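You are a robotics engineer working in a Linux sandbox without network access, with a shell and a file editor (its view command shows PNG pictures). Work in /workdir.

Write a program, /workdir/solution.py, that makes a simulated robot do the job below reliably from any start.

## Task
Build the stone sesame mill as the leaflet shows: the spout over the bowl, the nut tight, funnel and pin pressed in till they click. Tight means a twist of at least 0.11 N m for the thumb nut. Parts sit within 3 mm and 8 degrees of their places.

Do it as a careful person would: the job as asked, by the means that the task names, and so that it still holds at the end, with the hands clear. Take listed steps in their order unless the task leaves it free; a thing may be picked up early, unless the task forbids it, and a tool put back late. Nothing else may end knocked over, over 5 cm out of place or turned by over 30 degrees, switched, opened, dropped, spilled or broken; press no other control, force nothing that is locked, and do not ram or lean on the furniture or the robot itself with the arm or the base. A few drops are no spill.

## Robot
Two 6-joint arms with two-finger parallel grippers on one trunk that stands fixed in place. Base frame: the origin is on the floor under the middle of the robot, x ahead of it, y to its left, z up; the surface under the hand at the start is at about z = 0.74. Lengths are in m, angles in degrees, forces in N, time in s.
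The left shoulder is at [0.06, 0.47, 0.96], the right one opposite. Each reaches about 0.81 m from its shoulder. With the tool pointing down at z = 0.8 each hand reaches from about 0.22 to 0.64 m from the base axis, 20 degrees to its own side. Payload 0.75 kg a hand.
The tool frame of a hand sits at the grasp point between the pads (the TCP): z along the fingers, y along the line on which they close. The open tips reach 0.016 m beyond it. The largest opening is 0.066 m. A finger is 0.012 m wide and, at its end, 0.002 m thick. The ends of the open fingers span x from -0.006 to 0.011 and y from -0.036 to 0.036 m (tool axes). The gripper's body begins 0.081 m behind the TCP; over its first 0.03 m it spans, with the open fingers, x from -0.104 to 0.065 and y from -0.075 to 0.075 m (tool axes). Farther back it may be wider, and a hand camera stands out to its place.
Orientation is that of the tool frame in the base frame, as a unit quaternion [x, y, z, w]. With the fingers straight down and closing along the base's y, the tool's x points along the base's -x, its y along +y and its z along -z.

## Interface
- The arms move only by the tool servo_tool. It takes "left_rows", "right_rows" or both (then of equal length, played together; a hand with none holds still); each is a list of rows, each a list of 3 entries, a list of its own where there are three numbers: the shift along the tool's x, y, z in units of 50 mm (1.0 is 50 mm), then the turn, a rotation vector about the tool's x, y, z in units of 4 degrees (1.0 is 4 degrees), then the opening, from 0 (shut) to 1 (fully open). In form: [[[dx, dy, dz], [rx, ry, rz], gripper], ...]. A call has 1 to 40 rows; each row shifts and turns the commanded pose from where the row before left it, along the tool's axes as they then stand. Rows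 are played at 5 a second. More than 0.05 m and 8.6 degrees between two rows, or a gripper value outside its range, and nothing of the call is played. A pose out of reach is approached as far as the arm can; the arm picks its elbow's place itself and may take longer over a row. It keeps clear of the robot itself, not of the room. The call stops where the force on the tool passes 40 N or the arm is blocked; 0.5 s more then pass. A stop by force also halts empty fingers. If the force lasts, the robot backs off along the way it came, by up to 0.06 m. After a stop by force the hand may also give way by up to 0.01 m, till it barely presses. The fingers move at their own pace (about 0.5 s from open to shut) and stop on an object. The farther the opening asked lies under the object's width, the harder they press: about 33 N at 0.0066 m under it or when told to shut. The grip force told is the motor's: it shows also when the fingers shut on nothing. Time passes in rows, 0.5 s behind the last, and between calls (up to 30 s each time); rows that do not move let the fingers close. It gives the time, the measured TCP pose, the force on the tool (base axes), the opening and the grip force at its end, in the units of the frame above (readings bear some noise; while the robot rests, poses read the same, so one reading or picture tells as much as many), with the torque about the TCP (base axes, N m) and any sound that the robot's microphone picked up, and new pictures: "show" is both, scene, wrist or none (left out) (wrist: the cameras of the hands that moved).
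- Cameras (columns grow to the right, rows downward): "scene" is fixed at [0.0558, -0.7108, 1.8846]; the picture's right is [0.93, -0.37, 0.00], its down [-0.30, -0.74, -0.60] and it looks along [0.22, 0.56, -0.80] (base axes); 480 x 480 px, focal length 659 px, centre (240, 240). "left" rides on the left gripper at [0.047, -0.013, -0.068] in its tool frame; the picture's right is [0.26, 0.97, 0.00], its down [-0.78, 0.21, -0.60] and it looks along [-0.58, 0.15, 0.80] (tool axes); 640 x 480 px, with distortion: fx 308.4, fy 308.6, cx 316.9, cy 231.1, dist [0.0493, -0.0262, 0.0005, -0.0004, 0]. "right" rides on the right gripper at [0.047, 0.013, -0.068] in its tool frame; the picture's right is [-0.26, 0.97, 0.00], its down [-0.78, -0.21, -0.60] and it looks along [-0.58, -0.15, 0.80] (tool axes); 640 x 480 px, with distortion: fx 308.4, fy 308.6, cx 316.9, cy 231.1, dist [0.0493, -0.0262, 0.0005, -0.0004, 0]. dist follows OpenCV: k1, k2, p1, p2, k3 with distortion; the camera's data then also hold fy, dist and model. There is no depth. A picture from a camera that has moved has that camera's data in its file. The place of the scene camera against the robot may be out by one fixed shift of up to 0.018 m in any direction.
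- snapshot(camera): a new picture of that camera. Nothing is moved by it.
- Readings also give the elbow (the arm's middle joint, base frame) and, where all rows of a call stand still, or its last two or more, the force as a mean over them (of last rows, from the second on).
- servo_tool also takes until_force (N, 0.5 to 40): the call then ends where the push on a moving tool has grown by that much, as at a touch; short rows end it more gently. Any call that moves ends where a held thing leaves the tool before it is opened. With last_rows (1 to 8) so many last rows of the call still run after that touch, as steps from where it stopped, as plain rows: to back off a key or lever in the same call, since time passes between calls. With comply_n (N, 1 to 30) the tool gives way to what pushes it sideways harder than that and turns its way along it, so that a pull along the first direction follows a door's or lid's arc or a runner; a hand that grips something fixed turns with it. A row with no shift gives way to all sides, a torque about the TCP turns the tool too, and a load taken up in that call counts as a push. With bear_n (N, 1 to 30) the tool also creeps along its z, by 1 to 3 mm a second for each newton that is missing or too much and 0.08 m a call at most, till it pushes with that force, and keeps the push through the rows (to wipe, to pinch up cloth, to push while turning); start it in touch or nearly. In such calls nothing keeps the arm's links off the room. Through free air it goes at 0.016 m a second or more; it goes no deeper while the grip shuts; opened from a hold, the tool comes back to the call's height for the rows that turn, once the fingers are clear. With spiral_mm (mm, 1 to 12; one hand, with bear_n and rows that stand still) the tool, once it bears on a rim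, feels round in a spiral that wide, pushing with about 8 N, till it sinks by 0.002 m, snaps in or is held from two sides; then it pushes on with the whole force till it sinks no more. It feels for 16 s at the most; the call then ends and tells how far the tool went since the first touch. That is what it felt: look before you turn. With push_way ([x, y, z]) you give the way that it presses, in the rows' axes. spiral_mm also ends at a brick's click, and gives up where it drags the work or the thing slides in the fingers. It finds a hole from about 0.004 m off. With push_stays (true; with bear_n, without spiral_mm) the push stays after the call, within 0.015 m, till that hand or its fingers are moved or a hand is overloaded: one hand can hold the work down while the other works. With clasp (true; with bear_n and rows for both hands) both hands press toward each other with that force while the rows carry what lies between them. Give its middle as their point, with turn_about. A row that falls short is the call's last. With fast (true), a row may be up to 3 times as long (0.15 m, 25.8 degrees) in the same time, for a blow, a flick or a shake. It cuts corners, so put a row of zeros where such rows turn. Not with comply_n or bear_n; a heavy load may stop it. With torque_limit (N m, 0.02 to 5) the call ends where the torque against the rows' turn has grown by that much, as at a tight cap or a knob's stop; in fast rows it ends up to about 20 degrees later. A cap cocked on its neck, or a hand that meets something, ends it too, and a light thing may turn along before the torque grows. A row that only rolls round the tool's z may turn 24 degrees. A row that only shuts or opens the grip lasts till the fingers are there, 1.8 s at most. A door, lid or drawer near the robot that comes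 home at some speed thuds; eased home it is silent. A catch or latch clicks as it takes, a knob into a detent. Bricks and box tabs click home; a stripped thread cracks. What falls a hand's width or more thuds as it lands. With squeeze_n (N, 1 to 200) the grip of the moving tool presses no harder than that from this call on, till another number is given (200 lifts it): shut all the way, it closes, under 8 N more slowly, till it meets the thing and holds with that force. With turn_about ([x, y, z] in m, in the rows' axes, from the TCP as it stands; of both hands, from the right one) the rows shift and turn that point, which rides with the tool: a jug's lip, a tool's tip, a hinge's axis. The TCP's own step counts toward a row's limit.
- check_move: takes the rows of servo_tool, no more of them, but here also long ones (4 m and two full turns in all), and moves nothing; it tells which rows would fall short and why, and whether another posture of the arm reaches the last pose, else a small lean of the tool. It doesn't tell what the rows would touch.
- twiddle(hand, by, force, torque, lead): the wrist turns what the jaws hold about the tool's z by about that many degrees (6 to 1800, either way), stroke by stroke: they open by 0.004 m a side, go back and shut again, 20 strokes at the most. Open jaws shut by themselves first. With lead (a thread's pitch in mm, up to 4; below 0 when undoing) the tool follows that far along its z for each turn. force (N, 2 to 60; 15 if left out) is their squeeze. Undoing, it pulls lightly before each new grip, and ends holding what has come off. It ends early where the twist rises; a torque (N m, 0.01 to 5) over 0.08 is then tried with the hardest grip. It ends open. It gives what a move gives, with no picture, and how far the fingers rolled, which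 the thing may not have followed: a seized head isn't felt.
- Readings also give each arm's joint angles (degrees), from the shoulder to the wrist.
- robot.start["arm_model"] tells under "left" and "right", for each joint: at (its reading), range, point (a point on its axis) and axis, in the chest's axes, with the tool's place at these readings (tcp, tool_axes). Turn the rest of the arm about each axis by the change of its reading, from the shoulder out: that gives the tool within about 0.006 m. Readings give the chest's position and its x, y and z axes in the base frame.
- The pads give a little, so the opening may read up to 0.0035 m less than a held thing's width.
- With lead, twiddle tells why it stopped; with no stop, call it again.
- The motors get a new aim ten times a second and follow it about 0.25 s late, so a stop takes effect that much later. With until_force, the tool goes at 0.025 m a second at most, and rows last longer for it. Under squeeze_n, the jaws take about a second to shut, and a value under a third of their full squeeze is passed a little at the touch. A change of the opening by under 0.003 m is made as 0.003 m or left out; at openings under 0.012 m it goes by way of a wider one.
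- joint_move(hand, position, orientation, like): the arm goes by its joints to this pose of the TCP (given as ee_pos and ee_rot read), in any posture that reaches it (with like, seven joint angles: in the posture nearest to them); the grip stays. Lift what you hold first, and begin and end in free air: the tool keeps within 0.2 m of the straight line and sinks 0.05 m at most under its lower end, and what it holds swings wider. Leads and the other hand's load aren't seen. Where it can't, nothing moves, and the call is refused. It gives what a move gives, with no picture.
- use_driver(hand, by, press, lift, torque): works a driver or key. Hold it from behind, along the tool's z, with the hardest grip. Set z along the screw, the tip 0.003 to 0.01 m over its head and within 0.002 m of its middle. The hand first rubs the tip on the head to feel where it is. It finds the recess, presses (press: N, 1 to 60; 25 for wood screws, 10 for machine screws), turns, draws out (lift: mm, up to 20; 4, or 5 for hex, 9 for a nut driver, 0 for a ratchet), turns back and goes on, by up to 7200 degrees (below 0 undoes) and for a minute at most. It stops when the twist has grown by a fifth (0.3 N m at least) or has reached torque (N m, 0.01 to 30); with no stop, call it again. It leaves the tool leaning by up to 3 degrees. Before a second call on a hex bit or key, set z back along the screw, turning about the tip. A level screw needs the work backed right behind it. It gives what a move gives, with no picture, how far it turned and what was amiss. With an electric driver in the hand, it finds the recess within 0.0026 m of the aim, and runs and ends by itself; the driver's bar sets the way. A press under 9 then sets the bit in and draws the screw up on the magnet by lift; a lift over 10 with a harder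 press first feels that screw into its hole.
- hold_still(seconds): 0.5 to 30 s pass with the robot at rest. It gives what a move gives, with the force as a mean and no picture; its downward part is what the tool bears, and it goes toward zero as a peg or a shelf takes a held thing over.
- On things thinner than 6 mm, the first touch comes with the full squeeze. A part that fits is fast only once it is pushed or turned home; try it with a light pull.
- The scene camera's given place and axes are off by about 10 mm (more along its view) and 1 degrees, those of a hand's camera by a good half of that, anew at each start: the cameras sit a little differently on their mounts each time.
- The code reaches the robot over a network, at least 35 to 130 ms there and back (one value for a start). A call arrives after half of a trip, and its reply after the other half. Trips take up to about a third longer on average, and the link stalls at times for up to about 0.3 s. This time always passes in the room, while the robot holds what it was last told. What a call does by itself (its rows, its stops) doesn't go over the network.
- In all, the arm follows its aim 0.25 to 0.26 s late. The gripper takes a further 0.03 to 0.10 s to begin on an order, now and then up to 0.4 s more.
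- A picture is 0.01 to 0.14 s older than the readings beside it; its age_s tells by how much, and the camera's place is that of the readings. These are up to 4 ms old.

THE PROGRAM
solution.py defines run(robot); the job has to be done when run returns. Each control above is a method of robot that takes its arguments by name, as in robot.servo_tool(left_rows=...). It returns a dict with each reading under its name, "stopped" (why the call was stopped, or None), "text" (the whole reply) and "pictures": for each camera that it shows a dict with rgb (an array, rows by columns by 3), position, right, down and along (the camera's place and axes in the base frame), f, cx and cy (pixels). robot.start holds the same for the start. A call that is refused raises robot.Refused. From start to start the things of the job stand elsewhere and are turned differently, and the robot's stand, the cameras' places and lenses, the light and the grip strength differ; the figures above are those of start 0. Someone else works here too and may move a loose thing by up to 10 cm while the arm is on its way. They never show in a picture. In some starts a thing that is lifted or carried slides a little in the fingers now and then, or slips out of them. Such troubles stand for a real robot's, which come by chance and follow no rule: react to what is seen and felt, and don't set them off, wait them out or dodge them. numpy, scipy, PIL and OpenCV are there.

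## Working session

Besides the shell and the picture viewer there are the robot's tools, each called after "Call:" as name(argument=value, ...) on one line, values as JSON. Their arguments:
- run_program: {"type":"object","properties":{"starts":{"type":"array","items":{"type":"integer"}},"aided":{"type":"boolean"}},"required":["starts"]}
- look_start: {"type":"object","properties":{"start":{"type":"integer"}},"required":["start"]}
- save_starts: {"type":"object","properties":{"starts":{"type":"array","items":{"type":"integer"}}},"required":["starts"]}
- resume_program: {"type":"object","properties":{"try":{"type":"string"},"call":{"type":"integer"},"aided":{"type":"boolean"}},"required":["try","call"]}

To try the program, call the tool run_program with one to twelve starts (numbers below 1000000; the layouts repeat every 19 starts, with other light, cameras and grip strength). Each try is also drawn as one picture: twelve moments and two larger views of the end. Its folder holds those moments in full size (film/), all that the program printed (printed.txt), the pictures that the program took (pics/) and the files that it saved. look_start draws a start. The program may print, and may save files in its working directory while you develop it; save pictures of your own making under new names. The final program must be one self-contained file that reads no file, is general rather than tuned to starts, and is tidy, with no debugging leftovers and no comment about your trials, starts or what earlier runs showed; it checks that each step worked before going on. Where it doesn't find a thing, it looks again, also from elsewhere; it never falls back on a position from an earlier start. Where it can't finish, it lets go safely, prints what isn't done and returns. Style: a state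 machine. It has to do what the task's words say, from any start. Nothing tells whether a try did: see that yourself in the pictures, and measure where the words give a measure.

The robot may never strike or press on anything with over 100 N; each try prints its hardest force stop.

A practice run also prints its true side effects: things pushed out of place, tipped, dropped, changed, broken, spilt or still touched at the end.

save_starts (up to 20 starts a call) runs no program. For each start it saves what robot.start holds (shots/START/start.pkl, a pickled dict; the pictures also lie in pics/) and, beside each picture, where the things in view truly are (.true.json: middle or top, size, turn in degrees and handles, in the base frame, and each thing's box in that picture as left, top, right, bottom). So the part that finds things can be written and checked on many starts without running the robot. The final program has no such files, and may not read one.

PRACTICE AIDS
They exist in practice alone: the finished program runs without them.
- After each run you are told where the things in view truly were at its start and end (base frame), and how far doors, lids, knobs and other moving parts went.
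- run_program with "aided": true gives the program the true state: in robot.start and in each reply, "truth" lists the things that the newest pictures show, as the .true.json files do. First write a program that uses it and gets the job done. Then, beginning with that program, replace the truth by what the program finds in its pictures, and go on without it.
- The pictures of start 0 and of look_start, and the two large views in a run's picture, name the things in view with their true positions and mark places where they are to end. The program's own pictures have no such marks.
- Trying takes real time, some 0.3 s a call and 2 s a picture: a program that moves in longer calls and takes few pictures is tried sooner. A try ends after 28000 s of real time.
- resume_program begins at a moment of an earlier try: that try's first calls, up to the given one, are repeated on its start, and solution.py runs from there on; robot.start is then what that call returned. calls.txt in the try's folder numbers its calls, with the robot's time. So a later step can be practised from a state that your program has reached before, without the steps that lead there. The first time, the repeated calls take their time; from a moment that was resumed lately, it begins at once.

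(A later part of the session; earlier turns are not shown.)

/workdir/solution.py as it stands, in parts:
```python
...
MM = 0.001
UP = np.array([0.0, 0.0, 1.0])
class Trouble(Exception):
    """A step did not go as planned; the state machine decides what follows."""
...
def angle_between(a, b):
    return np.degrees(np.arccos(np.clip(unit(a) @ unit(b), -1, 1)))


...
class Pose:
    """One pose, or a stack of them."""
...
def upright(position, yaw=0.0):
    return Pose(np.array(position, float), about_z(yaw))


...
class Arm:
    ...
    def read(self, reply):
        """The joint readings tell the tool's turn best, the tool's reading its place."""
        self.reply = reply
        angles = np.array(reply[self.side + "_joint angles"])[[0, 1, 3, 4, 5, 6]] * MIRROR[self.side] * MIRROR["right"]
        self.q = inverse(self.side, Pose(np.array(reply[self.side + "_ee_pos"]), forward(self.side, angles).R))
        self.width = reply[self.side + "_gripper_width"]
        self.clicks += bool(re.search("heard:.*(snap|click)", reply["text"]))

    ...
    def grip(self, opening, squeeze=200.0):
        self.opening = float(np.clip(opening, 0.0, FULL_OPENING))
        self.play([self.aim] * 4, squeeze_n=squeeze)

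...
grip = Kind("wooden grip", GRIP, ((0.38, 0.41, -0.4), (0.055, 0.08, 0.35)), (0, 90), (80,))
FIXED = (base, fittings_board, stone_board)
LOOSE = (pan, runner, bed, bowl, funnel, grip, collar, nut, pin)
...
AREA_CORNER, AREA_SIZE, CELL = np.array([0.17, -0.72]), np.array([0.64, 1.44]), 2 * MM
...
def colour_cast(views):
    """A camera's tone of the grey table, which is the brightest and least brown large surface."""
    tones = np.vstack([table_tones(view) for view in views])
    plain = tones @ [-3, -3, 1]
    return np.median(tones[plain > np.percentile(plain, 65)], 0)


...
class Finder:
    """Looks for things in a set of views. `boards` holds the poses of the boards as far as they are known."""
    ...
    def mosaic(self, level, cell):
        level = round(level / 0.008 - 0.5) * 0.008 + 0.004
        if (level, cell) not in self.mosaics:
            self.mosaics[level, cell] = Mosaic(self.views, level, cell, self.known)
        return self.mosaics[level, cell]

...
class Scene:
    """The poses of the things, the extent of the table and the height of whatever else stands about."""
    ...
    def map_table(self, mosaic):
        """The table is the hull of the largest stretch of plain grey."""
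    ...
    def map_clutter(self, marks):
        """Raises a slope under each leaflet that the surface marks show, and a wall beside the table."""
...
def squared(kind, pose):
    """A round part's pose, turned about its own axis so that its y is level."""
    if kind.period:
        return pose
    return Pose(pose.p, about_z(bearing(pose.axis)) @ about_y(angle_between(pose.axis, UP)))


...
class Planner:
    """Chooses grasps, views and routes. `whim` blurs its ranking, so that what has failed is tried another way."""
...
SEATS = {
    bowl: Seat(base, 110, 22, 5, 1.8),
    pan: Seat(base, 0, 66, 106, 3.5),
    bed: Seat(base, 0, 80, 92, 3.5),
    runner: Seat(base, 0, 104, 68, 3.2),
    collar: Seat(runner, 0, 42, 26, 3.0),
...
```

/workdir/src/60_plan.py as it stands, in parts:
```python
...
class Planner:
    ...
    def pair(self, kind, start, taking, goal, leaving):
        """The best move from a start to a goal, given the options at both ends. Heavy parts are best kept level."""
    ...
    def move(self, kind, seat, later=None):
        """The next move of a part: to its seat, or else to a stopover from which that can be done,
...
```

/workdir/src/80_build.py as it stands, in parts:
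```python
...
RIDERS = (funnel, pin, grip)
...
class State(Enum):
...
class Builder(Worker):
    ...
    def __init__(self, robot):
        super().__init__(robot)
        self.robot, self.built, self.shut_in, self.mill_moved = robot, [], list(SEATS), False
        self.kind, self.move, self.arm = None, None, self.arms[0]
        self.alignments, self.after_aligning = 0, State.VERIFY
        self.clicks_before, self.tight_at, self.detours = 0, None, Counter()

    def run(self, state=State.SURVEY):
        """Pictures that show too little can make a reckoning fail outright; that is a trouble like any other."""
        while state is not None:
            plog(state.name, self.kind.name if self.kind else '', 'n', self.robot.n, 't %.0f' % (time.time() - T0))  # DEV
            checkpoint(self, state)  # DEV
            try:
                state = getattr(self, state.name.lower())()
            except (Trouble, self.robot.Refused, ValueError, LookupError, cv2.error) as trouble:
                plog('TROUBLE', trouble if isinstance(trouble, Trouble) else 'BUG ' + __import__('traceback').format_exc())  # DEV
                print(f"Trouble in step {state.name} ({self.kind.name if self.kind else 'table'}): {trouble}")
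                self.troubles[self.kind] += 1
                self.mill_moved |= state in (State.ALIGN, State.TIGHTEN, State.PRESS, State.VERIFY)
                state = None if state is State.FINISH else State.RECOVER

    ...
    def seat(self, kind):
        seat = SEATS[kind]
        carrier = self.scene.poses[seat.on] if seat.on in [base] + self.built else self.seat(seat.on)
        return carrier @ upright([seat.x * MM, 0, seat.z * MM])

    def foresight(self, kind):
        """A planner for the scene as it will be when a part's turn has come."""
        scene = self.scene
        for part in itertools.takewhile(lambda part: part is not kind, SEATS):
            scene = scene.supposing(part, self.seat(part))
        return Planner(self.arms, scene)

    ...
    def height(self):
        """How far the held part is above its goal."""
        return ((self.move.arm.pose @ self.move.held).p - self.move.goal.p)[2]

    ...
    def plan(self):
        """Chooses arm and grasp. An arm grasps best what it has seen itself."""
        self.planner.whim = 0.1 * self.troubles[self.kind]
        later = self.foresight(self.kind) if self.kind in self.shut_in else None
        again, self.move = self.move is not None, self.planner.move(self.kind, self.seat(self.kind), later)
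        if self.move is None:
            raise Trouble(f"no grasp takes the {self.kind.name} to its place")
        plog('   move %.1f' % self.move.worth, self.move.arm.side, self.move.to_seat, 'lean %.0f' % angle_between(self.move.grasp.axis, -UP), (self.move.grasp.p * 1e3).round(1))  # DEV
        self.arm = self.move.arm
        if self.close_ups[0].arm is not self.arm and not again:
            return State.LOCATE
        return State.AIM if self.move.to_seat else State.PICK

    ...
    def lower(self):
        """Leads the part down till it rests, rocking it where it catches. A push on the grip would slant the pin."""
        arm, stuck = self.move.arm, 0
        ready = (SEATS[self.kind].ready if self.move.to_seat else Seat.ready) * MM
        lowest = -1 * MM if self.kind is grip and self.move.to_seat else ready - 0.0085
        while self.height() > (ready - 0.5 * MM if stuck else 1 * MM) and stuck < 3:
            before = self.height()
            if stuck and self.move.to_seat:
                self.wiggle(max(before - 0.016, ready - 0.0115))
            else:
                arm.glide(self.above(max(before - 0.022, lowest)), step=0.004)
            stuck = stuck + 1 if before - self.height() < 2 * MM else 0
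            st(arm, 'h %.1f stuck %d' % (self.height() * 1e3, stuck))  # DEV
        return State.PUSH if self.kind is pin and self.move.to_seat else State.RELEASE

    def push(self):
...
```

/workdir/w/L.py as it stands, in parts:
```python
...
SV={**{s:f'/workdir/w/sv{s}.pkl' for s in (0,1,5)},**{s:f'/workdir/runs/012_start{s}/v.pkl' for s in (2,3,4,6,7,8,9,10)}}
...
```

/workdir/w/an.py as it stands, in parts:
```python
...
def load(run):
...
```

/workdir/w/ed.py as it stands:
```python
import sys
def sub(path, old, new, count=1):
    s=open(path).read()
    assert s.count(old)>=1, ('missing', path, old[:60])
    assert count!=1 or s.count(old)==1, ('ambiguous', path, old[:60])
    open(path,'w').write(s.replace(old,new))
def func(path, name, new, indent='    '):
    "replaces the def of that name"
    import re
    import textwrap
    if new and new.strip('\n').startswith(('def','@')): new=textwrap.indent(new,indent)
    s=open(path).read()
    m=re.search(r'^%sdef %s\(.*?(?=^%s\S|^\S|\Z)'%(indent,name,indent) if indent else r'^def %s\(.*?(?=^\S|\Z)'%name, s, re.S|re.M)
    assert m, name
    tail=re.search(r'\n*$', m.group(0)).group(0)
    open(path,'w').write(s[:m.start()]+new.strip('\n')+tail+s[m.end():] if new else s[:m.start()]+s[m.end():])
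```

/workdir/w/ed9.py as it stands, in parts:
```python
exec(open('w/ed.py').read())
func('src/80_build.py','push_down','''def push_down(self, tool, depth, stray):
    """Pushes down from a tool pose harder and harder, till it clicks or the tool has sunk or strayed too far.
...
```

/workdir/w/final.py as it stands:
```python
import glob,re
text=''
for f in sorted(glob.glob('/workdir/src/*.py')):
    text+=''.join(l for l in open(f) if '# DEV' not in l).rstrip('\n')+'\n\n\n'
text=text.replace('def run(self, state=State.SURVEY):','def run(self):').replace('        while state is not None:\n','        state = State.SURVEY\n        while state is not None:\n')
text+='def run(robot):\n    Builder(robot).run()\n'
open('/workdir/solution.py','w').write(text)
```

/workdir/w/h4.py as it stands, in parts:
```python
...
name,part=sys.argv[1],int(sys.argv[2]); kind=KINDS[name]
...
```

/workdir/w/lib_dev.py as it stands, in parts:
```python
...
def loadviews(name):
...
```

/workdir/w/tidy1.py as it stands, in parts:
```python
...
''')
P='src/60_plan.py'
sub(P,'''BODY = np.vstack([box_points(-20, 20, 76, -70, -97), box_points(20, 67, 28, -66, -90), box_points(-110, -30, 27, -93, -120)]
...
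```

```bash
cd /workdir && sed -n 1336,1546p solution.py; head -c 600 runs/055_start186/calls.txt
```

```text
@dataclass(frozen=True)
class Hold:
    """How a part is held: with the fingers closing across its axis on a band of this width.

    `spots` pair a height on its axis with the tool z that meets it, in mm, the best first;
    `leans` are the angles between axis and fingers; `squeeze` and `weight` are in N. Where the band is `shallow`,
    leaning fingers meet the axis with their leading corners. To press, the hand goes down by `plunge` from there.
    """
    width: float
    spots: tuple
    leans: tuple
    squeeze: float
    weight: float = 0.0
    shallow: bool = False
    plunge: float = 0.0
    leeway: float = 0.011

    @property
    def opening(self):
        return min(self.width + self.leeway, FULL_OPENING)

    def style(self, height, depth, lean):
        """The tool poses of one style at all headings. On a shallow band the fingers end at one height at any lean."""
        pad, axes = np.array([PAD_MIDDLE, 0, depth * MM]), leaning(HEADINGS, lean)
        if self.shallow:
            pad[0] += np.clip(0.12 * lean, -5.5, 5.5) * MM
            height += (depth - FINGER[0, 0]) - ((FINGERTIP - pad) @ axes[0, 2]).min() / MM
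        return Pose(height * MM * UP - axes @ pad, axes)

    @cached_property
    def grasps(self):
        """Tool poses in the part's frame, by style and heading."""
        styles = [self.style(height, depth, lean) for height, depth in self.spots for lean in self.leans]
        return Pose(np.concatenate([style.p for style in styles]), np.concatenate([style.R for style in styles]))

    @cached_property
    def drawbacks(self):
        """What speaks against each style."""
        return np.array([0.1 * rank + (0.004 + 0.001 * self.weight) * abs(lean) + 0.1 * (lean < 0)
                         for rank in range(len(self.spots)) for lean in self.leans])


STEEP = (0, 10, 20, 28, 35, 40, 45, 50, 55, 60, -15, -28)
FLAT = STEEP + (66, 73, -36, -41, -48, -56)
ANY = FLAT + (85, 100, 115, -70, -90, -110)
HOLDS = {
    bowl: Hold(0.058, ((32, 4), (32, 8)), STEEP, 20, 0.6),
    pan: Hold(0.0396, ((8.8, 14),), STEEP, 200, 2.5, shallow=True),
    bed: Hold(0.0302, ((30.3, 13),), STEEP, 200, 5.0, shallow=True),
    runner: Hold(0.040, ((36, 12),), STEEP, 200, 6.0, shallow=True),
    collar: Hold(0.026, ((8, 13), (9.5, 13)), STEEP, 20),
    nut: Hold(0.0295, ((10, 11), (12, 13)), STEEP, 20),
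    funnel: Hold(0.0334, ((38, 9), (38, 12.5), (41, 12.5)), ANY, 20),
    pin: Hold(0.010, ((30, 12.5), (34, 14.5), (44, 13.5), (24, 13.5), (6, 13)), ANY, 200),
    grip: Hold(0.0222, ((33, 8), (36, 12)), FLAT, 20),
}
# Friction doesn't bear the push: the open fingers wedge in the funnel's mouth, and slide onto the pin's flange.
PRESSES = {funnel: Hold(0.004, ((51.5, 11),), STEEP, 0, shallow=True, plunge=9 * MM),
           pin: Hold(0.010, ((21.6, 14.5), (24.6, 14.5)), STEEP, 200, shallow=True, plunge=3 * MM, leeway=0.02)}


@dataclass
class Move:
    """One carrying of a part. `grasp` is the tool in the part's frame; `taken` and `held` are the part in the
    tool's frame, as the fingers shut on it and as it was last seen."""
    worth: float
    arm: Arm
    grasp: Pose
    goal: Pose
    to_seat: bool = True
    taken: Pose = None
    held: Pose = None


def squared(kind, pose):
    """A round part's pose, turned about its own axis so that its y is level."""
    if kind.period:
        return pose
    return Pose(pose.p, about_z(bearing(pose.axis)) @ about_y(angle_between(pose.axis, UP)))


def spins(kind):
    """The turns about its axis with which a part may be put down. The runner can be turned once it is on."""
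    return np.arange(0, 360, 10 if kind is runner else kind.period or 10)


def eased(count):
    """Shares from 0 to 1 in so many steps, short ones at both ends."""
    return (1 - np.cos(np.linspace(0, np.pi, count + 1))) / 2


class Planner:
    """Chooses grasps, views and routes. `whim` blurs its ranking, so that what has failed is tried another way."""

    def __init__(self, arms, scene):
        self.arms, self.scene = arms, scene
        self.whim, self.random = 0.0, np.random.default_rng(0)

    def rise(self, kind, pose):
        """How far a part has to be lifted from a pose to be free of all beneath it."""
        points, rest = pose.place(kind.shape.points), self.scene.supposing(kind, None)
        blocked = [lift for lift in np.arange(0.03, 0.16, 0.004) if rest.gaps(points + lift * UP).min() < 0.014]
        return max(blocked, default=0.03) + 0.004

    def merits(self, kind, pose, grasps, hold):
        """How well each arm can take or leave a part at a pose with each grasp; below 0 where it can't.

        A stretched elbow mistakes its own friction for force, the more so under load.
        """
        rise, hover = self.rise(kind, pose), self.scene.hover(kind, pose)
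        pose = pose.moved(-hover * UP) if abs(hover) < 4 * MM else pose
        there, gone, wide = self.scene.supposing(kind, pose), self.scene.supposing(kind, None), hand_cloud(hold.opening)
        tools, reach = pose @ grasps, []
        for arm in self.arms:
            low, high = arm.joints_for(tools), arm.joints_for(tools.moved(rise * UP))
            ease = np.minimum(np.minimum(joint_margin(low), joint_margin(high)) / 15,
                              (np.minimum(low, high)[:, 2] - JOINT_LOW[2]) / (25 + 5 * hold.weight))
            able = (ease > 0) & (np.abs(low - high).max(1) < 50)
            able[able] = gone.link_room(arm, low[able]) > 0
            reach.append(np.where(able, np.minimum(ease, 1), -1))
        reach = np.array(reach)
        room = np.where(reach.max(0) > 0, 2.5 * MM, -1.0)
        shut = hand_cloud(hold.width) if hold.squeeze else wide
        for scene, cloud, lift in ((there, wide[:16], 0.0), (there, wide[::7], 0.0), (there, wide, 0.0),
                                   (there, wide, 0.01), (there, wide, 0.025), (gone, shut, -hold.plunge)):
            chosen = np.flatnonzero(room > 0)
            if len(chosen):
                room[chosen] = np.minimum(room[chosen], scene.clearance(tools[chosen].moved(lift * UP), cloud))
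        merits = 1 + np.sqrt(np.abs(room) / (2.5 * MM)) + np.sqrt(np.abs(reach))
        return np.where((room > 0) & (reach > 0), merits + self.whim * self.random.random(reach.shape), -9)

    def options(self, kind, pose, holds=HOLDS):
        """The merits of a part's usual grasps, by arm, style and heading."""
        return self.merits(kind, pose, holds[kind].grasps, holds[kind]).reshape(2, -1, len(HEADINGS))

    def pair(self, kind, start, taking, goal, leaving):
        """The best move from a start to a goal, given the options at both ends. Heavy parts are best kept level."""
        hold = HOLDS[kind]
        ends = (np.arange(len(HEADINGS))[:, None] + spins(kind) // 10) % len(HEADINGS)
        worth = taking[..., None] + leaving[..., ends] - hold.drawbacks[:, None, None]
        worth -= 0.002 * np.abs(wrapped(spins(kind), kind.period or 10))
        for arm, worths in zip(self.arms, worth) if hold.weight else ():
            first, last = (arm.joints_for(pose @ hold.grasps).reshape(-1, len(HEADINGS), 6) for pose in (start, goal))
            halfway = arm.tool_at(((first[:, :, None] + last[:, ends]) / 2).reshape(-1, 6))
            level = (halfway.R[:, 2] * hold.grasps.R[:, 2].repeat(len(spins(kind)), 0)).sum(1)
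            tilts = np.degrees(np.arccos(level.clip(-1, 1))).reshape(worths.shape)
            worths -= 0.006 * hold.weight * np.maximum(tilts - 6, 0)
        arm, style, heading, k = np.unravel_index(worth.argmax(), worth.shape)
        grasp = hold.grasps[style * len(HEADINGS) + heading]
        return Move(worth.max(), self.arms[arm], grasp, goal.spun(spins(kind)[k]))

    def stopovers(self, kind, arms):
        """Poses in which a part can be put down for a while, within reach of these arms."""
        for x, y, _ in self.scene.free_spots(kind, arms):
            for heading in range(0, kind.period or (360 if kind.tilts[0] else 1), 60):
                pose = resting(kind, about_z(heading) @ about_y(kind.tilts[0]), x, y)
                pose = pose.moved(-self.scene.hover(kind, pose) * UP)
                if self.scene.supposing(kind, None).gaps(pose.moved(0.01 * UP).place(kind.shape.points)).min() > 7 * MM:
                    yield pose

    def move(self, kind, seat, later=None):
        """The next move of a part: to its seat, or else to a stopover from which that can be done,
        now or, if a `later` planner is given, in that one's scene."""
        start = self.scene.poses[kind]
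        taking, leaving = self.options(kind, start), (later or self).options(kind, seat)
        best = self.pair(kind, start, taking - 9 * bool(later), seat, leaving)
        arms = [self.arms[options.max((1, 2)).argmax()] for options in (taking, leaving)]
        for stopover in self.stopovers(kind, arms) if taking.max() > 0 and leaving.max() > 0 else ():
            if best.worth > (3.6 if best.to_seat else 4.2):
                break
            there = self.options(kind, stopover)
            first = self.pair(kind, start, taking, stopover, there)
            second = self.pair(kind, stopover, later.options(kind, stopover) if later else there, seat, leaving)
            first = replace(first, worth=min(first.worth, second.worth - 0.8), to_seat=False)
            best = max(best, first, key=lambda move: move.worth)
        return best if best.worth > 0 else None

    def leaving(self, kind, arm, held, place):
        """The best tool pose for leaving a part at a place, as it lies in the hand, or None."""
        turns = spins(kind)
        grasps = Pose(np.zeros((len(turns), 3)), about_z(turns)) @ held.inverse()
        merits = self.merits(kind, place, grasps, HOLDS[kind])[self.arms.index(arm)] - 0.004 * np.abs(wrapped(turns))
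        return place @ grasps[merits.argmax()] if merits.max() > 0 else None

    def pressing(self, kind):
        """The arm and the grasp that yield least in pressing a part home."""
        pose, hold, choices = self.scene.poses[kind], PRESSES[kind], []
        for arm, merits in zip(self.arms, self.options(kind, pose, PRESSES) - hold.drawbacks[:, None]):
            for k in np.flatnonzero(merits > 0):
                q = arm.joints_for(pose @ hold.grasps[k])
                softness = np.sum((arm.give(q, push=20) / 5) ** 2) + 0.02 * max(55 - q[2], 0)
                choices.append((merits.flat[k] - softness, arm, hold.grasps[k]))
        if not choices:
            raise Trouble(f"no hand can press the {kind.name}")
        return max(choices, key=lambda choice: choice[0])[1:]

    def stroke(self, kind):
        """The arm and the run of tool poses, in the part's frame, that turn it farthest clockwise; or None."""
        pose, grasps, count = self.scene.poses[kind], HOLDS[kind].grasps, len(HEADINGS)
        runs = []
        for arm, options in zip(self.arms, self.options(kind, pose)):
            postures = arm.joints_for(pose @ grasps)
            for style, first in np.argwhere(options > 2.2):
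                run = style * count + (first - np.arange(13)) % count
                leaps = np.r_[0, np.abs(np.diff(postures[run], axis=0)).max(1)]
                run = run[:np.argmin(np.r_[(options.ravel()[run] > 2.2) & (leaps < 25), False])]
                merit = options.ravel()[run].min() - HOLDS[kind].drawbacks[style]
                runs.append((len(run) + 6 * merit, arm, grasps[run]))
        return max(runs, key=lambda run: run[0])[1:] if runs else None

1 0.8 s joint_move
2 4.5 s servo_tool
3 5.3 s joint_move
4 7.7 s servo_tool
5 7.7 s snapshot
6 12.1 s servo_tool
7 12.2 s snapshot
8 14.6 s servo_tool
9 14.6 s snapshot
10 20.8 s servo_tool
11 20.9 s snapshot
12 24.0 s servo_tool
13 24.1 s snapshot
14 26.5 s servo_tool
15 26.5 s snapshot
16 30.7 s servo_tool
17 30.8 s snapshot
18 33.4 s servo_tool
19 33.4 s snapshot
20 37.0 s servo_tool
21 37.1 s snapshot
22 41.4 s servo_tool
23 45.8 s servo_tool
24 45.9 s snapshot
25 49.4 s servo_tool
26 49.5 s snapshot
27 52.1 s servo_tool
28 52.1 s snapshot
29 56.3 s servo_tool
30 56.4 s snapshot
31 58.8 s 
```

```bash
cd /workdir && cp -r src w/src_bak19 && cat > /tmp/e.py <<'EOF'
exec(open('w/ed.py').read())
P, B = 'src/60_plan.py', 'src/80_build.py'
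sub(P, '''    def move(self, kind, seat, later=None):
        """The next move of a part: to its seat, or else to a stopover from which that can be done,
        now or, if a `later` planner is given, in that one's scene."""
''', '''    def move(self, kind, seat, later=None, shunned=None):
        """The next move of a part: to its seat, or else to a stopover from which that can be done,
        now or, if a `later` planner is given, in that one's scene. A `shunned` arm seats it only for want of better."""
''')
sub(P, '''        best = self.pair(kind, start, taking - 9 * bool(later), seat, leaving)
''', '''        leaving[[arm is shunned for arm in self.arms]] = -9
        best = self.pair(kind, start, taking - 9 * bool(later), seat, leaving)
''')
sub(P, '''        return best if best.worth > 0 else None

    def leaving''', '''        if shunned is not None and best.worth < 3.6:
            return self.move(kind, seat, later)
        return best if best.worth > 0 else None

    def leaving''')
sub(B, '''        self.clicks_before, self.tight_at, self.detours = 0, None, Counter()
''', '''        self.clicks_before, self.tight_at, self.detours, self.misses = 0, None, Counter(), defaultdict(list)
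''')
sub(B, '''                self.mill_moved |= state in''', '''                self.misses[self.kind] += [self.arm] * (state in (State.ENTER, State.LOWER) and self.kind in RIDERS)
                self.mill_moved |= state in''')
sub(B, '''        """Chooses arm and grasp. An arm grasps best what it has seen itself."""
        self.planner.whim = 0.1 * self.troubles[self.kind]
        later = self.foresight(self.kind) if self.kind in self.shut_in else None
        again, self.move = self.move is not None, self.planner.move(self.kind, self.seat(self.kind), later)
        if self.move is None:
            raise Trouble(f"no grasp takes the {self.kind.name} to its place")
''', '''        """Chooses arm and grasp. An arm grasps best what it has seen itself; one that keeps missing gives way."""
        kind, misses = self.kind, self.misses[self.kind]
        self.planner.whim = 0.1 * self.troubles[kind]
        later = self.foresight(kind) if kind in self.shut_in else None
        shunned = misses[-1] if len(misses) > 1 else None
        again, self.move = self.move is not None, self.planner.move(kind, self.seat(kind), later, shunned)
        if self.move is None:
            raise Trouble(f"no grasp takes the {kind.name} to its place")
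''')
sub(B, '''        return State.PUSH if self.kind is pin and self.move.to_seat else State.RELEASE
''', '''        if self.kind is grip and self.move.to_seat and self.height() > 12 * MM:
            raise Trouble(f"the {grip.name} doesn't slide down the pin")
        return State.PUSH if self.kind is pin and self.move.to_seat else State.RELEASE
''')
EOF
python /tmp/e.py && python w/final.py; diff w/final_v3.py solution.py; awk 'length>120' solution.py; python -c "import ast;ast.parse(open('solution.py').read())"; cp solution.py w/final_v4.py
```

```text
1497c1497
<     def move(self, kind, seat, later=None):
---
>     def move(self, kind, seat, later=None, shunned=None):
1499c1499
<         now or, if a `later` planner is given, in that one's scene."""
---
>         now or, if a `later` planner is given, in that one's scene. A `shunned` arm seats it only for want of better."""
1501a1502
>         leaving[[arm is shunned for arm in self.arms]] = -9
1511a1513,1514
>         if shunned is not None and best.worth < 3.6:
>             return self.move(kind, seat, later)
1800c1803
<         self.clicks_before, self.tight_at, self.detours = 0, None, Counter()
---
>         self.clicks_before, self.tight_at, self.detours, self.misses = 0, None, Counter(), defaultdict(list)
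1810a1814
>                 self.misses[self.kind] += [self.arm] * (state in (State.ENTER, State.LOWER) and self.kind in RIDERS)
2100,2103c2104,2109
<         """Chooses arm and grasp. An arm grasps best what it has seen itself."""
<         self.planner.whim = 0.1 * self.troubles[self.kind]
<         later = self.foresight(self.kind) if self.kind in self.shut_in else None
<         again, self.move = self.move is not None, self.planner.move(self.kind, self.seat(self.kind), later)
---
>         """Chooses arm and grasp. An arm grasps best what it has seen itself; one that keeps missing gives way."""
>         kind, misses = self.kind, self.misses[self.kind]
>         self.planner.whim = 0.1 * self.troubles[kind]
>         later = self.foresight(kind) if kind in self.shut_in else None
>         shunned = misses[-1] if len(misses) > 1 else None
>         again, self.move = self.move is not None, self.planner.move(kind, self.seat(kind), later, shunned)
2105c2111
<             raise Trouble(f"no grasp takes the {self.kind.name} to its place")
---
>             raise Trouble(f"no grasp takes the {kind.name} to its place")
2205a2212,2213
>         if self.kind is grip and self.move.to_seat and self.height() > 12 * MM:
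>             raise Trouble(f"the {grip.name} doesn't slide down the pin")
```

Call:
run_program(starts=[174,177], aided=true)

```text
start 174: the program ran to its end; ended at 1353 s after 696 calls; force stops 0; side effects: none; picture: runs/056_start174/film.png
truly, at the start (base frame, m): mill base middle [0.42, 0.008, 0.826], turned -89.0 degrees; sesame bowl middle [0.26, 0.041, 0.757], turned -34.0 degrees; catch pan middle [0.325, 0.344, 0.756], turned -91.0 degrees; furrowed millstone middle [0.533, 0.381, 0.764], turned -166.0 degrees; runner stone middle [0.491, 0.231, 0.769], turned 93.0 degrees; brass collar middle [0.484, -0.178, 0.754], turned 14.0 degrees; wooden grip middle [0.454, -0.367, 0.771], turned 6.0 degrees; thumb nut middle [0.272, -0.042, 0.748], turned 12.0 degrees; copper funnel middle [0.27, -0.095, 0.752], turned 47.0 degrees; handle pin middle [0.379, -0.287, 0.756], turned -44.0 degrees; millstone board middle [0.376, 0.332, 0.744], turned -91.0 degrees; mill fittings board middle [0.405, -0.265, 0.751], turned -90.0 degrees; sesame mill leaflet middle [0.693, 0.034, 0.873], turned -96.0 degrees
truly, at the end (base frame, m): mill base middle [0.42, 0.008, 0.826], turned -89.0 degrees; sesame bowl middle [0.421, -0.067, 0.779], turned 156.0 degrees; catch pan middle [0.421, 0.029, 0.814], turned -89.0 degrees; furrowed millstone middle [0.42, 0.043, 0.838], turned 177.0 degrees; runner stone middle [0.42, 0.043, 0.865], turned -90.0 degrees; brass collar middle [0.42, 0.043, 0.892], turned 70.0 degrees; wooden grip middle [0.421, 0.007, 0.899], turned -6.0 degrees; thumb nut middle [0.42, 0.043, 0.907], turned 65.0 degrees; copper funnel middle [0.42, 0.079, 0.882], turned -178.0 degrees; handle pin middle [0.421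, 0.007, 0.889], turned -126.0 degrees; millstone board middle [0.376, 0.332, 0.744], turned -91.0 degrees; mill fittings board middle [0.405, -0.265, 0.751], turned -90.0 degrees; blue tea bowl middle [0.373, -0.688, 0.763], turned -90.0 degrees
The mill is built. The thumb nut bore 0.28 N m; funnel and pin clicked.

start 177: the program ran to its end; ended at 1301 s after 679 calls; force stops 0; side effects: none; picture: runs/056_start177/film.png
truly, at the start (base frame, m): mill base middle [0.505, -0.018, 0.826], turned -14.0 degrees; sesame bowl middle [0.504, -0.425, 0.757], turned -180.0 degrees; catch pan middle [0.43, 0.386, 0.756], turned 173.0 degrees; furrowed millstone middle [0.629, 0.439, 0.763], turned -84.0 degrees; runner stone middle [0.61, 0.264, 0.769], turned 88.0 degrees; brass collar middle [0.387, -0.439, 0.746], turned 104.0 degrees; wooden grip middle [0.472, -0.349, 0.771], turned 24.0 degrees; thumb nut middle [0.348, -0.305, 0.748], turned 76.0 degrees; copper funnel middle [0.612, -0.193, 0.76], turned 105.0 degrees; handle pin middle [0.465, -0.262, 0.756], turned 50.0 degrees; millstone board middle [0.513, 0.285, 0.744], turned -91.0 degrees; mill fittings board middle [0.505, -0.265, 0.751], turned -90.0 degrees
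truly, at the end (base frame, m): mill base middle [0.505, -0.018, 0.826], turned -14.0 degrees; sesame bowl middle [0.58, -0.035, 0.779], turned -169.0 degrees; catch pan middle [0.484, -0.012, 0.814], turned -14.0 degrees; furrowed millstone middle [0.471, -0.009, 0.838], turned -107.0 degrees; runner stone middle [0.471, -0.009, 0.865], turned -14.0 degrees; brass collar middle [0.471, -0.009, 0.892], turned -102.0 degrees; wooden grip middle [0.506, -0.018, 0.899], turned -112.0 degrees; thumb nut middle [0.471, -0.009, 0.907], turned 126.0 degrees; copper funnel middle [0.436, -0.001, 0.882], turned 107.0 degrees; handle pin middle [0.506, -0.018, 0.888], turned -94.0 degrees; mill fittings board middle [0.505, -0.265, 0.751], turned -90.0 degrees; millstone board middle [0.513, 0.285, 0.744], turned -91.0 degrees
Trouble in step CARRY (runner stone): the left arm was stopped: stopped in row 12 (left hand): the held thing left the tool; the commanded pose is now the measured one
The mill is built. The thumb nut bore 0.15 N m; funnel and pin clicked.
```

```bash
cd /workdir && ls -t w/*.py | head -30; grep -ln "Planner(" w/*.py | grep -v final | xargs ls -t | head -5; f=$(grep -ln "Planner(" w/*.py | grep -v final | xargs ls -t | head -1); echo $f; head -60 $f; grep -n "DEV" src/80_build.py | head -20
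```

```text
w/final_v4.py
w/pm2.py
w/final_v3.py
w/e12.py
w/ed9.py
w/ed8.py
w/pr.py
w/h7.py
w/h6.py
w/lib_dev.py
w/ed7.py
w/h5.py
w/h4.py
w/h3.py
w/h2.py
w/h1.py
w/g7.py
w/e11.py
w/g6.py
w/g5.py
w/g4.py
w/lib_old.py
w/g3.py
w/g2.py
w/g1.py
w/e10.py
w/final_v2.py
w/e0.py
w/f2.py
w/f1.py
w/lib_dev.py
w/lib_old.py
w/ed3.py
w/ed2.py
w/pl.py
w/lib_dev.py
"""Builds the stone sesame mill.

The hand cameras first survey the table; the same pictures calibrate the arms. Each part is then found by fitting its
shape to edges, carried to its seat in the leaflet's order, felt into place and looked at once more. The nut is turned
till it bears the twist asked for, and funnel and pin are pressed till they click. `Builder`, at the end of the file,
is the state machine that leads all this.

Lengths are in metres and angles in degrees. Poses are in the robot's base frame unless a name says otherwise.
"""
import copy
import itertools
import re
from collections import Counter, defaultdict
from contextlib import suppress
from dataclasses import dataclass, replace
from enum import Enum, auto
from functools import cached_property

import cv2
import numpy as np
from scipy import ndimage
from scipy.linalg import block_diag
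from scipy.spatial.transform import Rotation

MM = 0.001
UP = np.array([0.0, 0.0, 1.0])


class Trouble(Exception):
    """A step did not go as planned; the state machine decides what follows."""


class Stopped(Trouble):
    """The robot ended a move early."""


# ---------------------------------------------------------------- geometry

def unit(v):
    v = np.asarray(v, float)
    return v / np.maximum(np.linalg.norm(v, axis=-1, keepdims=True), 1e-12)


def turn(rotation_vector):
    return cv2.Rodrigues(np.radians(np.asarray(rotation_vector, float)))[0]


def turn_of(matrix):
    return Rotation.from_matrix(matrix).as_rotvec(degrees=True)


def about(axis, angle):
    i, j, matrix = (axis + 1) % 3, (axis + 2) % 3, np.zeros(np.shape(angle) + (3, 3))
    matrix[..., axis, axis] = 1
    matrix[..., i, i] = matrix[..., j, j] = np.cos(np.radians(angle))
    matrix[..., j, i] = np.sin(np.radians(angle))
    matrix[..., i, j] = -matrix[..., j, i]
    return matrix


76:            plog(state.name, self.kind.name if self.kind else '', 'n', self.robot.n, 't %.0f' % (time.time() - T0))  # DEV
77:            checkpoint(self, state)  # DEV
81:                plog('TROUBLE', trouble if isinstance(trouble, Trouble) else 'BUG ' + __import__('traceback').format_exc())  # DEV
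170:        plog('   in hand sup %.2f/%.2f' % (fit.support, slid.support), (taken.p * 1e3).round(1), 'moved', ((fit.pose.p - taken.p) * 1e3).round(1), turn_of(fit.pose.R @ taken.R.T).round(1), 'wide', ((slid.pose.p - taken.p) * 1e3).round(1), turn_of(slid.pose.R @ taken.R.T).round(1), 'w %.1f' % (move.arm.width * 1e3), 'n', fit.count, slid.count)  # DEV
173:        KEEP.append((self.kind, view.tool @ fit.pose, [view]))  # DEV
240:            st(arm, 'push %d sunk %.1f aside %s' % (push, -gone[2] * 1e3, ((arm.pose.p - tool.p)[:2] * 1e3).round(1)))  # DEV
273:        plog('   on seat sup %.2f' % fit.support, ((fit.pose.p - seat.p) * 1e3).round(1), 'tilt %.1f' % angle_between(fit.pose.axis, UP))  # DEV
274:        KEEP.append((kind, fit.pose, views))  # DEV
336:        dumpviews('survey.pkl', self.arms, views + close, points=marks)  # DEV
345:            plog('   find', kind.name, finder.log, TRUTH.get(TN.get(kind), {}).get('centre'))  # DEV
389:        plog('   move %.1f' % self.move.worth, self.move.arm.side, self.move.to_seat, 'lean %.0f' % angle_between(self.move.grasp.axis, -UP), (self.move.grasp.p * 1e3).round(1))  # DEV
407:        plog('   runner turned by %.1f' % self.turned_by(runner)) if carrier is runner else None  # DEV
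432:        st(arm, 'shut')  # DEV
445:        st(arm, 'over')  # DEV
473:            st(arm, 'probe %d %d h %.1f tilt %.1f truth %s' % (along, across, self.height() * 1e3, angle_between((arm.pose @ move.held).axis, UP), TRUTH.get(TN[kind], {}).get('centre')))  # DEV
494:            st(arm, 'h %.1f stuck %d' % (self.height() * 1e3, stuck))  # DEV
502:        st(self.arm, 'pushed h %.1f' % (self.height() * 1e3))  # DEV
511:        st(arm, 'eased')  # DEV
532:        st(arm, 'aligned by %.1f' % angle)  # DEV
544:        plog('   pressing', arm.side, 'lean %.0f' % angle_between(grasp.axis, -UP), arm.joints_for(self.scene.poses[self.kind] @ grasp).round(0))  # DEV
```

```bash
cd /workdir && cat w/pl.py | head -50; echo ----; cat w/h5.py | head -30; echo ----; grep -n -A22 "def checkpoint" src/*.py w/*.py | grep -v "lib_\|final_" | head -50; ls runs/05[0-3]*/ | head -60
```

```text
exec(open('w/L.py').read())
GT=pickle.load(open('w/gt.pkl','rb'))
for s in map(int,sys.argv[1:]):
    arms,V,D=loadviews(SV[s]); V=V[:18]; arms=[arms['left'],arms['right']]
    for a in arms: a.cast=colour_cast([v for v in V if v.arm is a])
    sc=Scene(); F=Finder(V,{}); sc.map_table(F.mosaic(.74,CELL))
    for k in FIXED+LOOSE:
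        sc.poses[k]=squared(k,Pose(*GT[s][next(n for n in GT[s] if globals()[n] is k.shape)]))
    sc.map_clutter(D['points']); P=Planner(arms,sc); t0=time.time(); line=''
    for k,seat in SEATS.items():
        goal=sc.poses[seat.on]@upright([seat.x*MM,0,seat.z*MM]); m=P.move(k,goal)
        if m is None: line+=' | %s NONE(%.1f,%.1f)'%(k.name[:8],P.options(k,sc.poses[k]).max(),P.options(k,goal).max())
        else:
            q=m.arm.joints_for((m.goal@m.grasp).moved(UP*P.rise(k,m.goal)))
            line+=' | %s %.1f%s%s l%.0f b%.0f'%(k.name.split()[-1][:4],m.worth,m.arm.side[0].upper(),'' if m.to_seat else ' VIA',angle_between(m.grasp.axis,-UP),q[2])
        sc.poses[k]=goal
        if k is nut:
            a,run=P.stroke(k); line+=' stroke %s %d l%.0f b%.0f'%(a.side[0],10*len(run.p)-10,angle_between(run.axis[0],-UP),a.joints_for(goal@run)[:,2].min())
    print(s,'%.0fs'%(time.time()-t0),[round(np.hypot(*(sc.poses[base].p-SHOULDER[x])[:2]),2) for x in SHOULDER],line,flush=True)
----
import sys,numpy as np
R=[l.split() for f in sys.argv[1:] for l in open(f)]
R=[r for r in R if float(r[2])>.3]; n=len(R[0])-3-4
bad=np.array([[int(x.split('/')[1])>2 or int(x.split('/')[2])>8 for x in r[3:3+n]] for r in R]); sup=np.array([[float(x.split('/')[0]) for x in r[3:3+n]] for r in R])
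print(len(R),'wrong',bad.sum(0),'wrong and convincing',(bad&(sup>.34)).sum(0),'mean support',sup.mean(0).round(3),R[-1][-4:])
for r,b in zip(R,bad):
    if b[[1,2,4,5]].any(): print(' '.join(r[:3+n]))
----
w/dev.py:58:def checkpoint(W,state):
w/dev.py-59-    if state.name in ('CHOOSE','TIGHTEN','ENTER','PRESS','FINISH','RECOVER','PLAN'):
w/dev.py-60-        light(W); os.makedirs('ck',exist_ok=True)
w/dev.py-61-        import gzip
w/dev.py-62-        with gzip.open('ck/%d_%s_%s.pkl'%(W.robot.n,state.name,W.kind.name.split()[0] if W.kind else ''),'wb',1) as f:
w/dev.py-63-            spots=W.scene.spots; W.scene.spots=None
w/dev.py-64-            try: Pk(f).dump((W,state.name,W.robot.n))
w/dev.py-65-            except Exception as e: plog('   no checkpoint',e)
w/dev.py-66-            W.scene.spots=spots
w/dev.py-67-def restore(path,robot=None):
w/dev.py-68-    import gzip
w/dev.py-69-    u=Un(gzip.open(path,'rb')); u.robot=robot; W,name,n=u.load(); W.scene.spots=area_spots(CELL,TABLE_TOP)
w/dev.py-70-    if robot: robot.n=n
w/dev.py-71-    if not hasattr(W,'arm'): W.arm=W.move.arm if W.move else W.arms[0]; W.tight=False; W.planner.whim=0; W.planner.random=np.random.default_rng(0)
w/dev.py-72-    if not hasattr(W,'detours'): W.detours=Counter(); W.tight_at=0.2 if W.tight else None
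w/dev.py-73-    return W,State[name]
w/dev.py-74-def dumpkeep(W):
w/dev.py-75-    views=list({id(v):v for _,_,vs in KEEP for v in vs}.values())
w/dev.py-76-    dumpviews('v.pkl',W.arms,views,keep=[(k.name,(p.p,p.R),[[id(x) for x in views].index(id(v)) for v in vs]) for k,p,vs in KEEP])
w/dev.py-77-def sideviews(W):
w/dev.py-78-    kind,arm=W.kind,W.move.arm
w/dev.py-79-    if kind not in (nut,funnel,pin,grip): return
w/dev.py-80-    ob=W.partner(arm); sg=1 if ob.side=='right' else -1; vs=[]; part=arm.pose@W.move.held; W.scene.poses[kind]=part
--
--
runs/050_start157/:
calls.txt
ck
film
film.png
log.txt
pics
printed.txt
solution.py
v.pkl

runs/051_start157/:
calls.txt
ck
film
film.png
log.txt
pics
printed.txt
solution.py
v.pkl

runs/052_start157/:
calls.txt
ck
film
film.png
log.txt
pics
printed.txt
solution.py
v.pkl

runs/053_start157/:
calls.txt
ck
film
film.png
log.txt
pics
printed.txt
solution.py
v.pkl
```

```bash
cd /workdir && cat w/L.py && cat > w/pl2.py <<'EOF'
exec(open('w/L.py').read())
GT=pickle.load(open('w/gt.pkl','rb'))
for s in map(int,sys.argv[1:]):
    arms,V,D=loadviews(SV[s]); V=V[:18]; arms=[arms['left'],arms['right']]
    for a in arms: a.cast=colour_cast([v for v in V if v.arm is a])
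    sc=Scene(); F=Finder(V,{}); sc.map_table(F.mosaic(.74,CELL))
    for k in FIXED+LOOSE:
        sc.poses[k]=squared(k,Pose(*GT[s][next(n for n in GT[s] if globals()[n] is k.shape)]))
    sc.map_clutter(D['points']); P=Planner(arms,sc); t0=time.time(); line=''
    d=lambda m: 'NONE' if m is None else '%.1f%s%s l%.0f'%(m.worth,m.arm.side[0].upper(),'' if m.to_seat else 'via',angle_between(m.grasp.axis,-UP))
    for k,seat in SEATS.items():
        goal=sc.poses[seat.on]@upright([seat.x*MM,0,seat.z*MM])
        if k in RIDERS:
            m=P.move(k,goal)
            while m is not None and not m.to_seat: sc.poses[k]=m.goal; m=P.move(k,goal)
            line+=' | %s %s ->'%(k.name.split()[-1],d(m)); bad=m.arm
            for _ in range(4):
                m=P.move(k,goal,None,bad); line+=' '+d(m)
                if m is None or m.to_seat: break
                sc.poses[k]=m.goal
        sc.poses[k]=goal
    print(s,'%.0fs'%(time.time()-t0),line,flush=True)
EOF
(timeout 75 python w/pl2.py 3 0 1 2 4 > /tmp/a.txt 2>&1 &) ; timeout 75 python w/pl2.py 6 5 7 8 9 > /tmp/b.txt 2>&1; cat /tmp/a.txt /tmp/b.txt; cmp solution.py w/final_v4.py
```

```text
import glob,sys
for _f in sorted(glob.glob('/workdir/src/*.py'))+['/workdir/w/dev.py']: exec(compile(open(_f).read(),_f,'exec'))
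from PIL import Image, ImageDraw
def montage(ims,cols,out='/workdir/w/t0.png'):
    h=max(i.shape[0] for i in ims); w=max(i.shape[1] for i in ims); rows=(len(ims)+cols-1)//cols
    M=np.zeros((rows*h,cols*w,3),np.uint8)
    for k,i in enumerate(ims): M[k//cols*h:k//cols*h+i.shape[0],k%cols*w:k%cols*w+i.shape[1]]=i
    Image.fromarray(M).save(out)
def facing(v,centre,half,n=400,up=UP,gamma=1.0):
    "re-rendered picture looking straight at centre, world up on top; returns image and projector"
    c=v.camera; z=unit(np.array(centre)-c.p); x=unit(np.cross(z,up)); y=np.cross(z,x); R=np.c_[x,y,z]
    f=n/2/half*np.linalg.norm(np.array(centre)-c.p); K=np.array([[f,0,n/2],[0,f,n/2],[0,0,1]])
    H=v.K@c.R.T@R@np.linalg.inv(K)
    im=cv2.warpPerspective(v.rgb,H,(n,n),flags=cv2.WARP_INVERSE_MAP|cv2.INTER_CUBIC)
    if gamma!=1: im=(255*(im/255.)**gamma).astype(np.uint8)
    def pr(P):
        L=(np.asarray(P)-c.p)@R; return L[...,:2]/L[...,2:]*f+n/2
    return im,pr
NAME={'sesame bowl':'BOWL','catch pan':'PAN','furrowed millstone':'BED','runner stone':'RUNNER','brass collar':'COLLAR','thumb nut':'NUT','copper funnel':'FUNNEL','handle pin':'PIN','wooden grip':'GRIP','mill base':'BASE'}
def overlay(v,shape,pose,half,n=480,cam=None,gamma=.75,centre=None):
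    c=pose.place([0,0,shape.height/2]) if centre is None else centre
    im,pr=facing(v,c,half,n,gamma=gamma); im=im.copy()
    P,T,w=shape.edges(pose.local(v.camera.p),half/22); P=pose.place(P); ok=v.shows(v.project(P))
    for p,o in zip(pr(P),ok):
        if np.abs(p).max()<5000: cv2.circle(im,(int(p[0]*16),int(p[1]*16)),14,(0,255,0) if o else (255,0,0),-1,cv2.LINE_AA,4)
    return im
def sees(v,p,dmax=.35):
    L=v.camera.local(p); return L[2]>.03 and np.linalg.norm(L)<dmax and v.shows(v.pixels(L))
def tilt_of(pose): return angle_between(pose.axis,UP)
def truth_fit(n,t,V,dmax=.42):
    sh=globals()[NAME[n]]; c=np.array(t['centre'])
    if n=='catch pan': c=c-about_z(t['yaw'])[:,0]*.014
    vs=[v for v in V if sees(v,c,dmax)]; best=None
    for az in (range(0,360,30) if t['tilt']>3 else [0]):
        R=about_z(az)@about_y(t['tilt']) if t['tilt']>3 else about_z(t['yaw']); g=Pose(c-R[:,2]*sh.height/2,R)
        if not vs: return None,vs,None
        f=fit_shape(sh,g,in_room(vs),freedom(3,2,1,8 if t['tilt']>3 else 1,UP) if t['tilt']<=3 else freedom(3,2,4,10))
        if best is None or f.support>best.support: best=f
    return best,vs,(best.pose.place([0,0,sh.height/2])-c)*1e3
def truth_report(V,T):
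    for n in NAME:
        if n in T and n not in('mill base','handle pin','copper funnel'):
            f,vs,d=truth_fit(n,T[n],V)
            if f: print('    %-20s'%n,T[n]['centre'],len(vs),'sup %.2f'%f.support,d.round(1))
SV={**{s:f'/workdir/w/sv{s}.pkl' for s in (0,1,5)},**{s:f'/workdir/runs/012_start{s}/v.pkl' for s in (2,3,4,6,7,8,9,10)}}
def tune(build,par,cases,keys=None,steps=(1,.5,.25),spread=None,rounds=2):
    "cases: [pose, views]; coordinate ascent on support"
    spread=freedom(.6,.6,.4,.6) if spread is None else spread
    def ev(p,keep=False):
        sh=build(**p); s=0
        for c in cases:
            f=fit_shape(sh,c[0],in_room(c[1]),spread,searches=0); s+=f.support
            if keep: c[0]=f.pose
        return s/len(cases)
    ev(par,True); best=ev(par); print('start %.3f'%best)
    for st in steps:
        for r in range(rounds):
            for k in keys or par:
                for d in (st,-st):
                    while True:
                        p=dict(par); p[k]+=d; s=ev(p)
                        if s>best+.0005: par,best=p,s
                        else: break
            ev(par,True); best=ev(par)
        print('%.3f'%best,{k:round(v,2) for k,v in par.items()})
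    return par
def picviews(run,arms,lo,hi):
    import json,os
    out=[]
    for f in glob.glob(f'/workdir/runs/{run}/pics/*.png'):
        n,side=os.path.basename(f)[:-4].split('_')
        if lo<=int(n)<=hi and side!='scene':
            d=json.load(open(f[:-4]+'.json')); d['rgb']=np.array(Image.open(f).convert('RGB')); d['position']=np.array(d['position'])
            a=arms[side]; a.width=.066; out.append((int(n),View(a,d)))
    return [v for n,v in sorted(out,key=lambda e:e[0])]
3 12s  | funnel 5.6R l60 -> 5.6L l85 | pin 5.6R l73 -> 4.6Rvia l100 5.4L l85 | grip 5.9R l20 -> 5.1Rvia l0 5.9L l20
0 18s  | funnel 5.3L l70 -> 4.7R l70 | pin 5.4L l90 -> 5.4R l90 | grip 5.9R l35 -> 5.1Rvia l0 5.9L l20
1 21s  | funnel 5.6R l60 -> 4.9Rvia l85 5.7L l85 | pin 5.9R l20 -> 3.7Rvia l60 4.5L l73 | grip 5.9R l20 -> 5.9R l20
6 11s  | funnel 5.6R l100 -> 4.8Rvia l100 5.6L l100 | pin 5.5R l73 -> 4.2Rvia l115 5.0L l73 | grip 5.5R l36 -> 4.7Rvia l0 5.5L l41
5 11s  | funnel 5.8L l50 -> 5.2R l66 | pin 5.4R l90 -> 4.7Rvia l90 5.5L l85 | grip 5.8R l50 -> 4.9Rvia l0 5.7L l45
7 12s  | funnel 5.1R l60 -> 4.9Rvia l60 5.7L l66 | pin 5.6R l66 -> 4.6Rvia l100 5.4L l90 | grip 5.8R l40 -> 5.1Rvia l0 5.9L l20
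8 12s  | funnel 5.6R l60 -> 4.8Rvia l66 5.6L l60 | pin 5.6R l85 -> 4.7Rvia l90 5.5L l85 | grip 5.9R l20 -> 5.1Rvia l0 5.9L l35
9 13s  | funnel 5.6R l60 -> 4.9Rvia l70 5.7L l85 | pin 5.6R l85 -> 4.5Rvia l100 5.3L l85 | grip 5.9R l28 -> 5.1Rvia l0 5.9L l20
```

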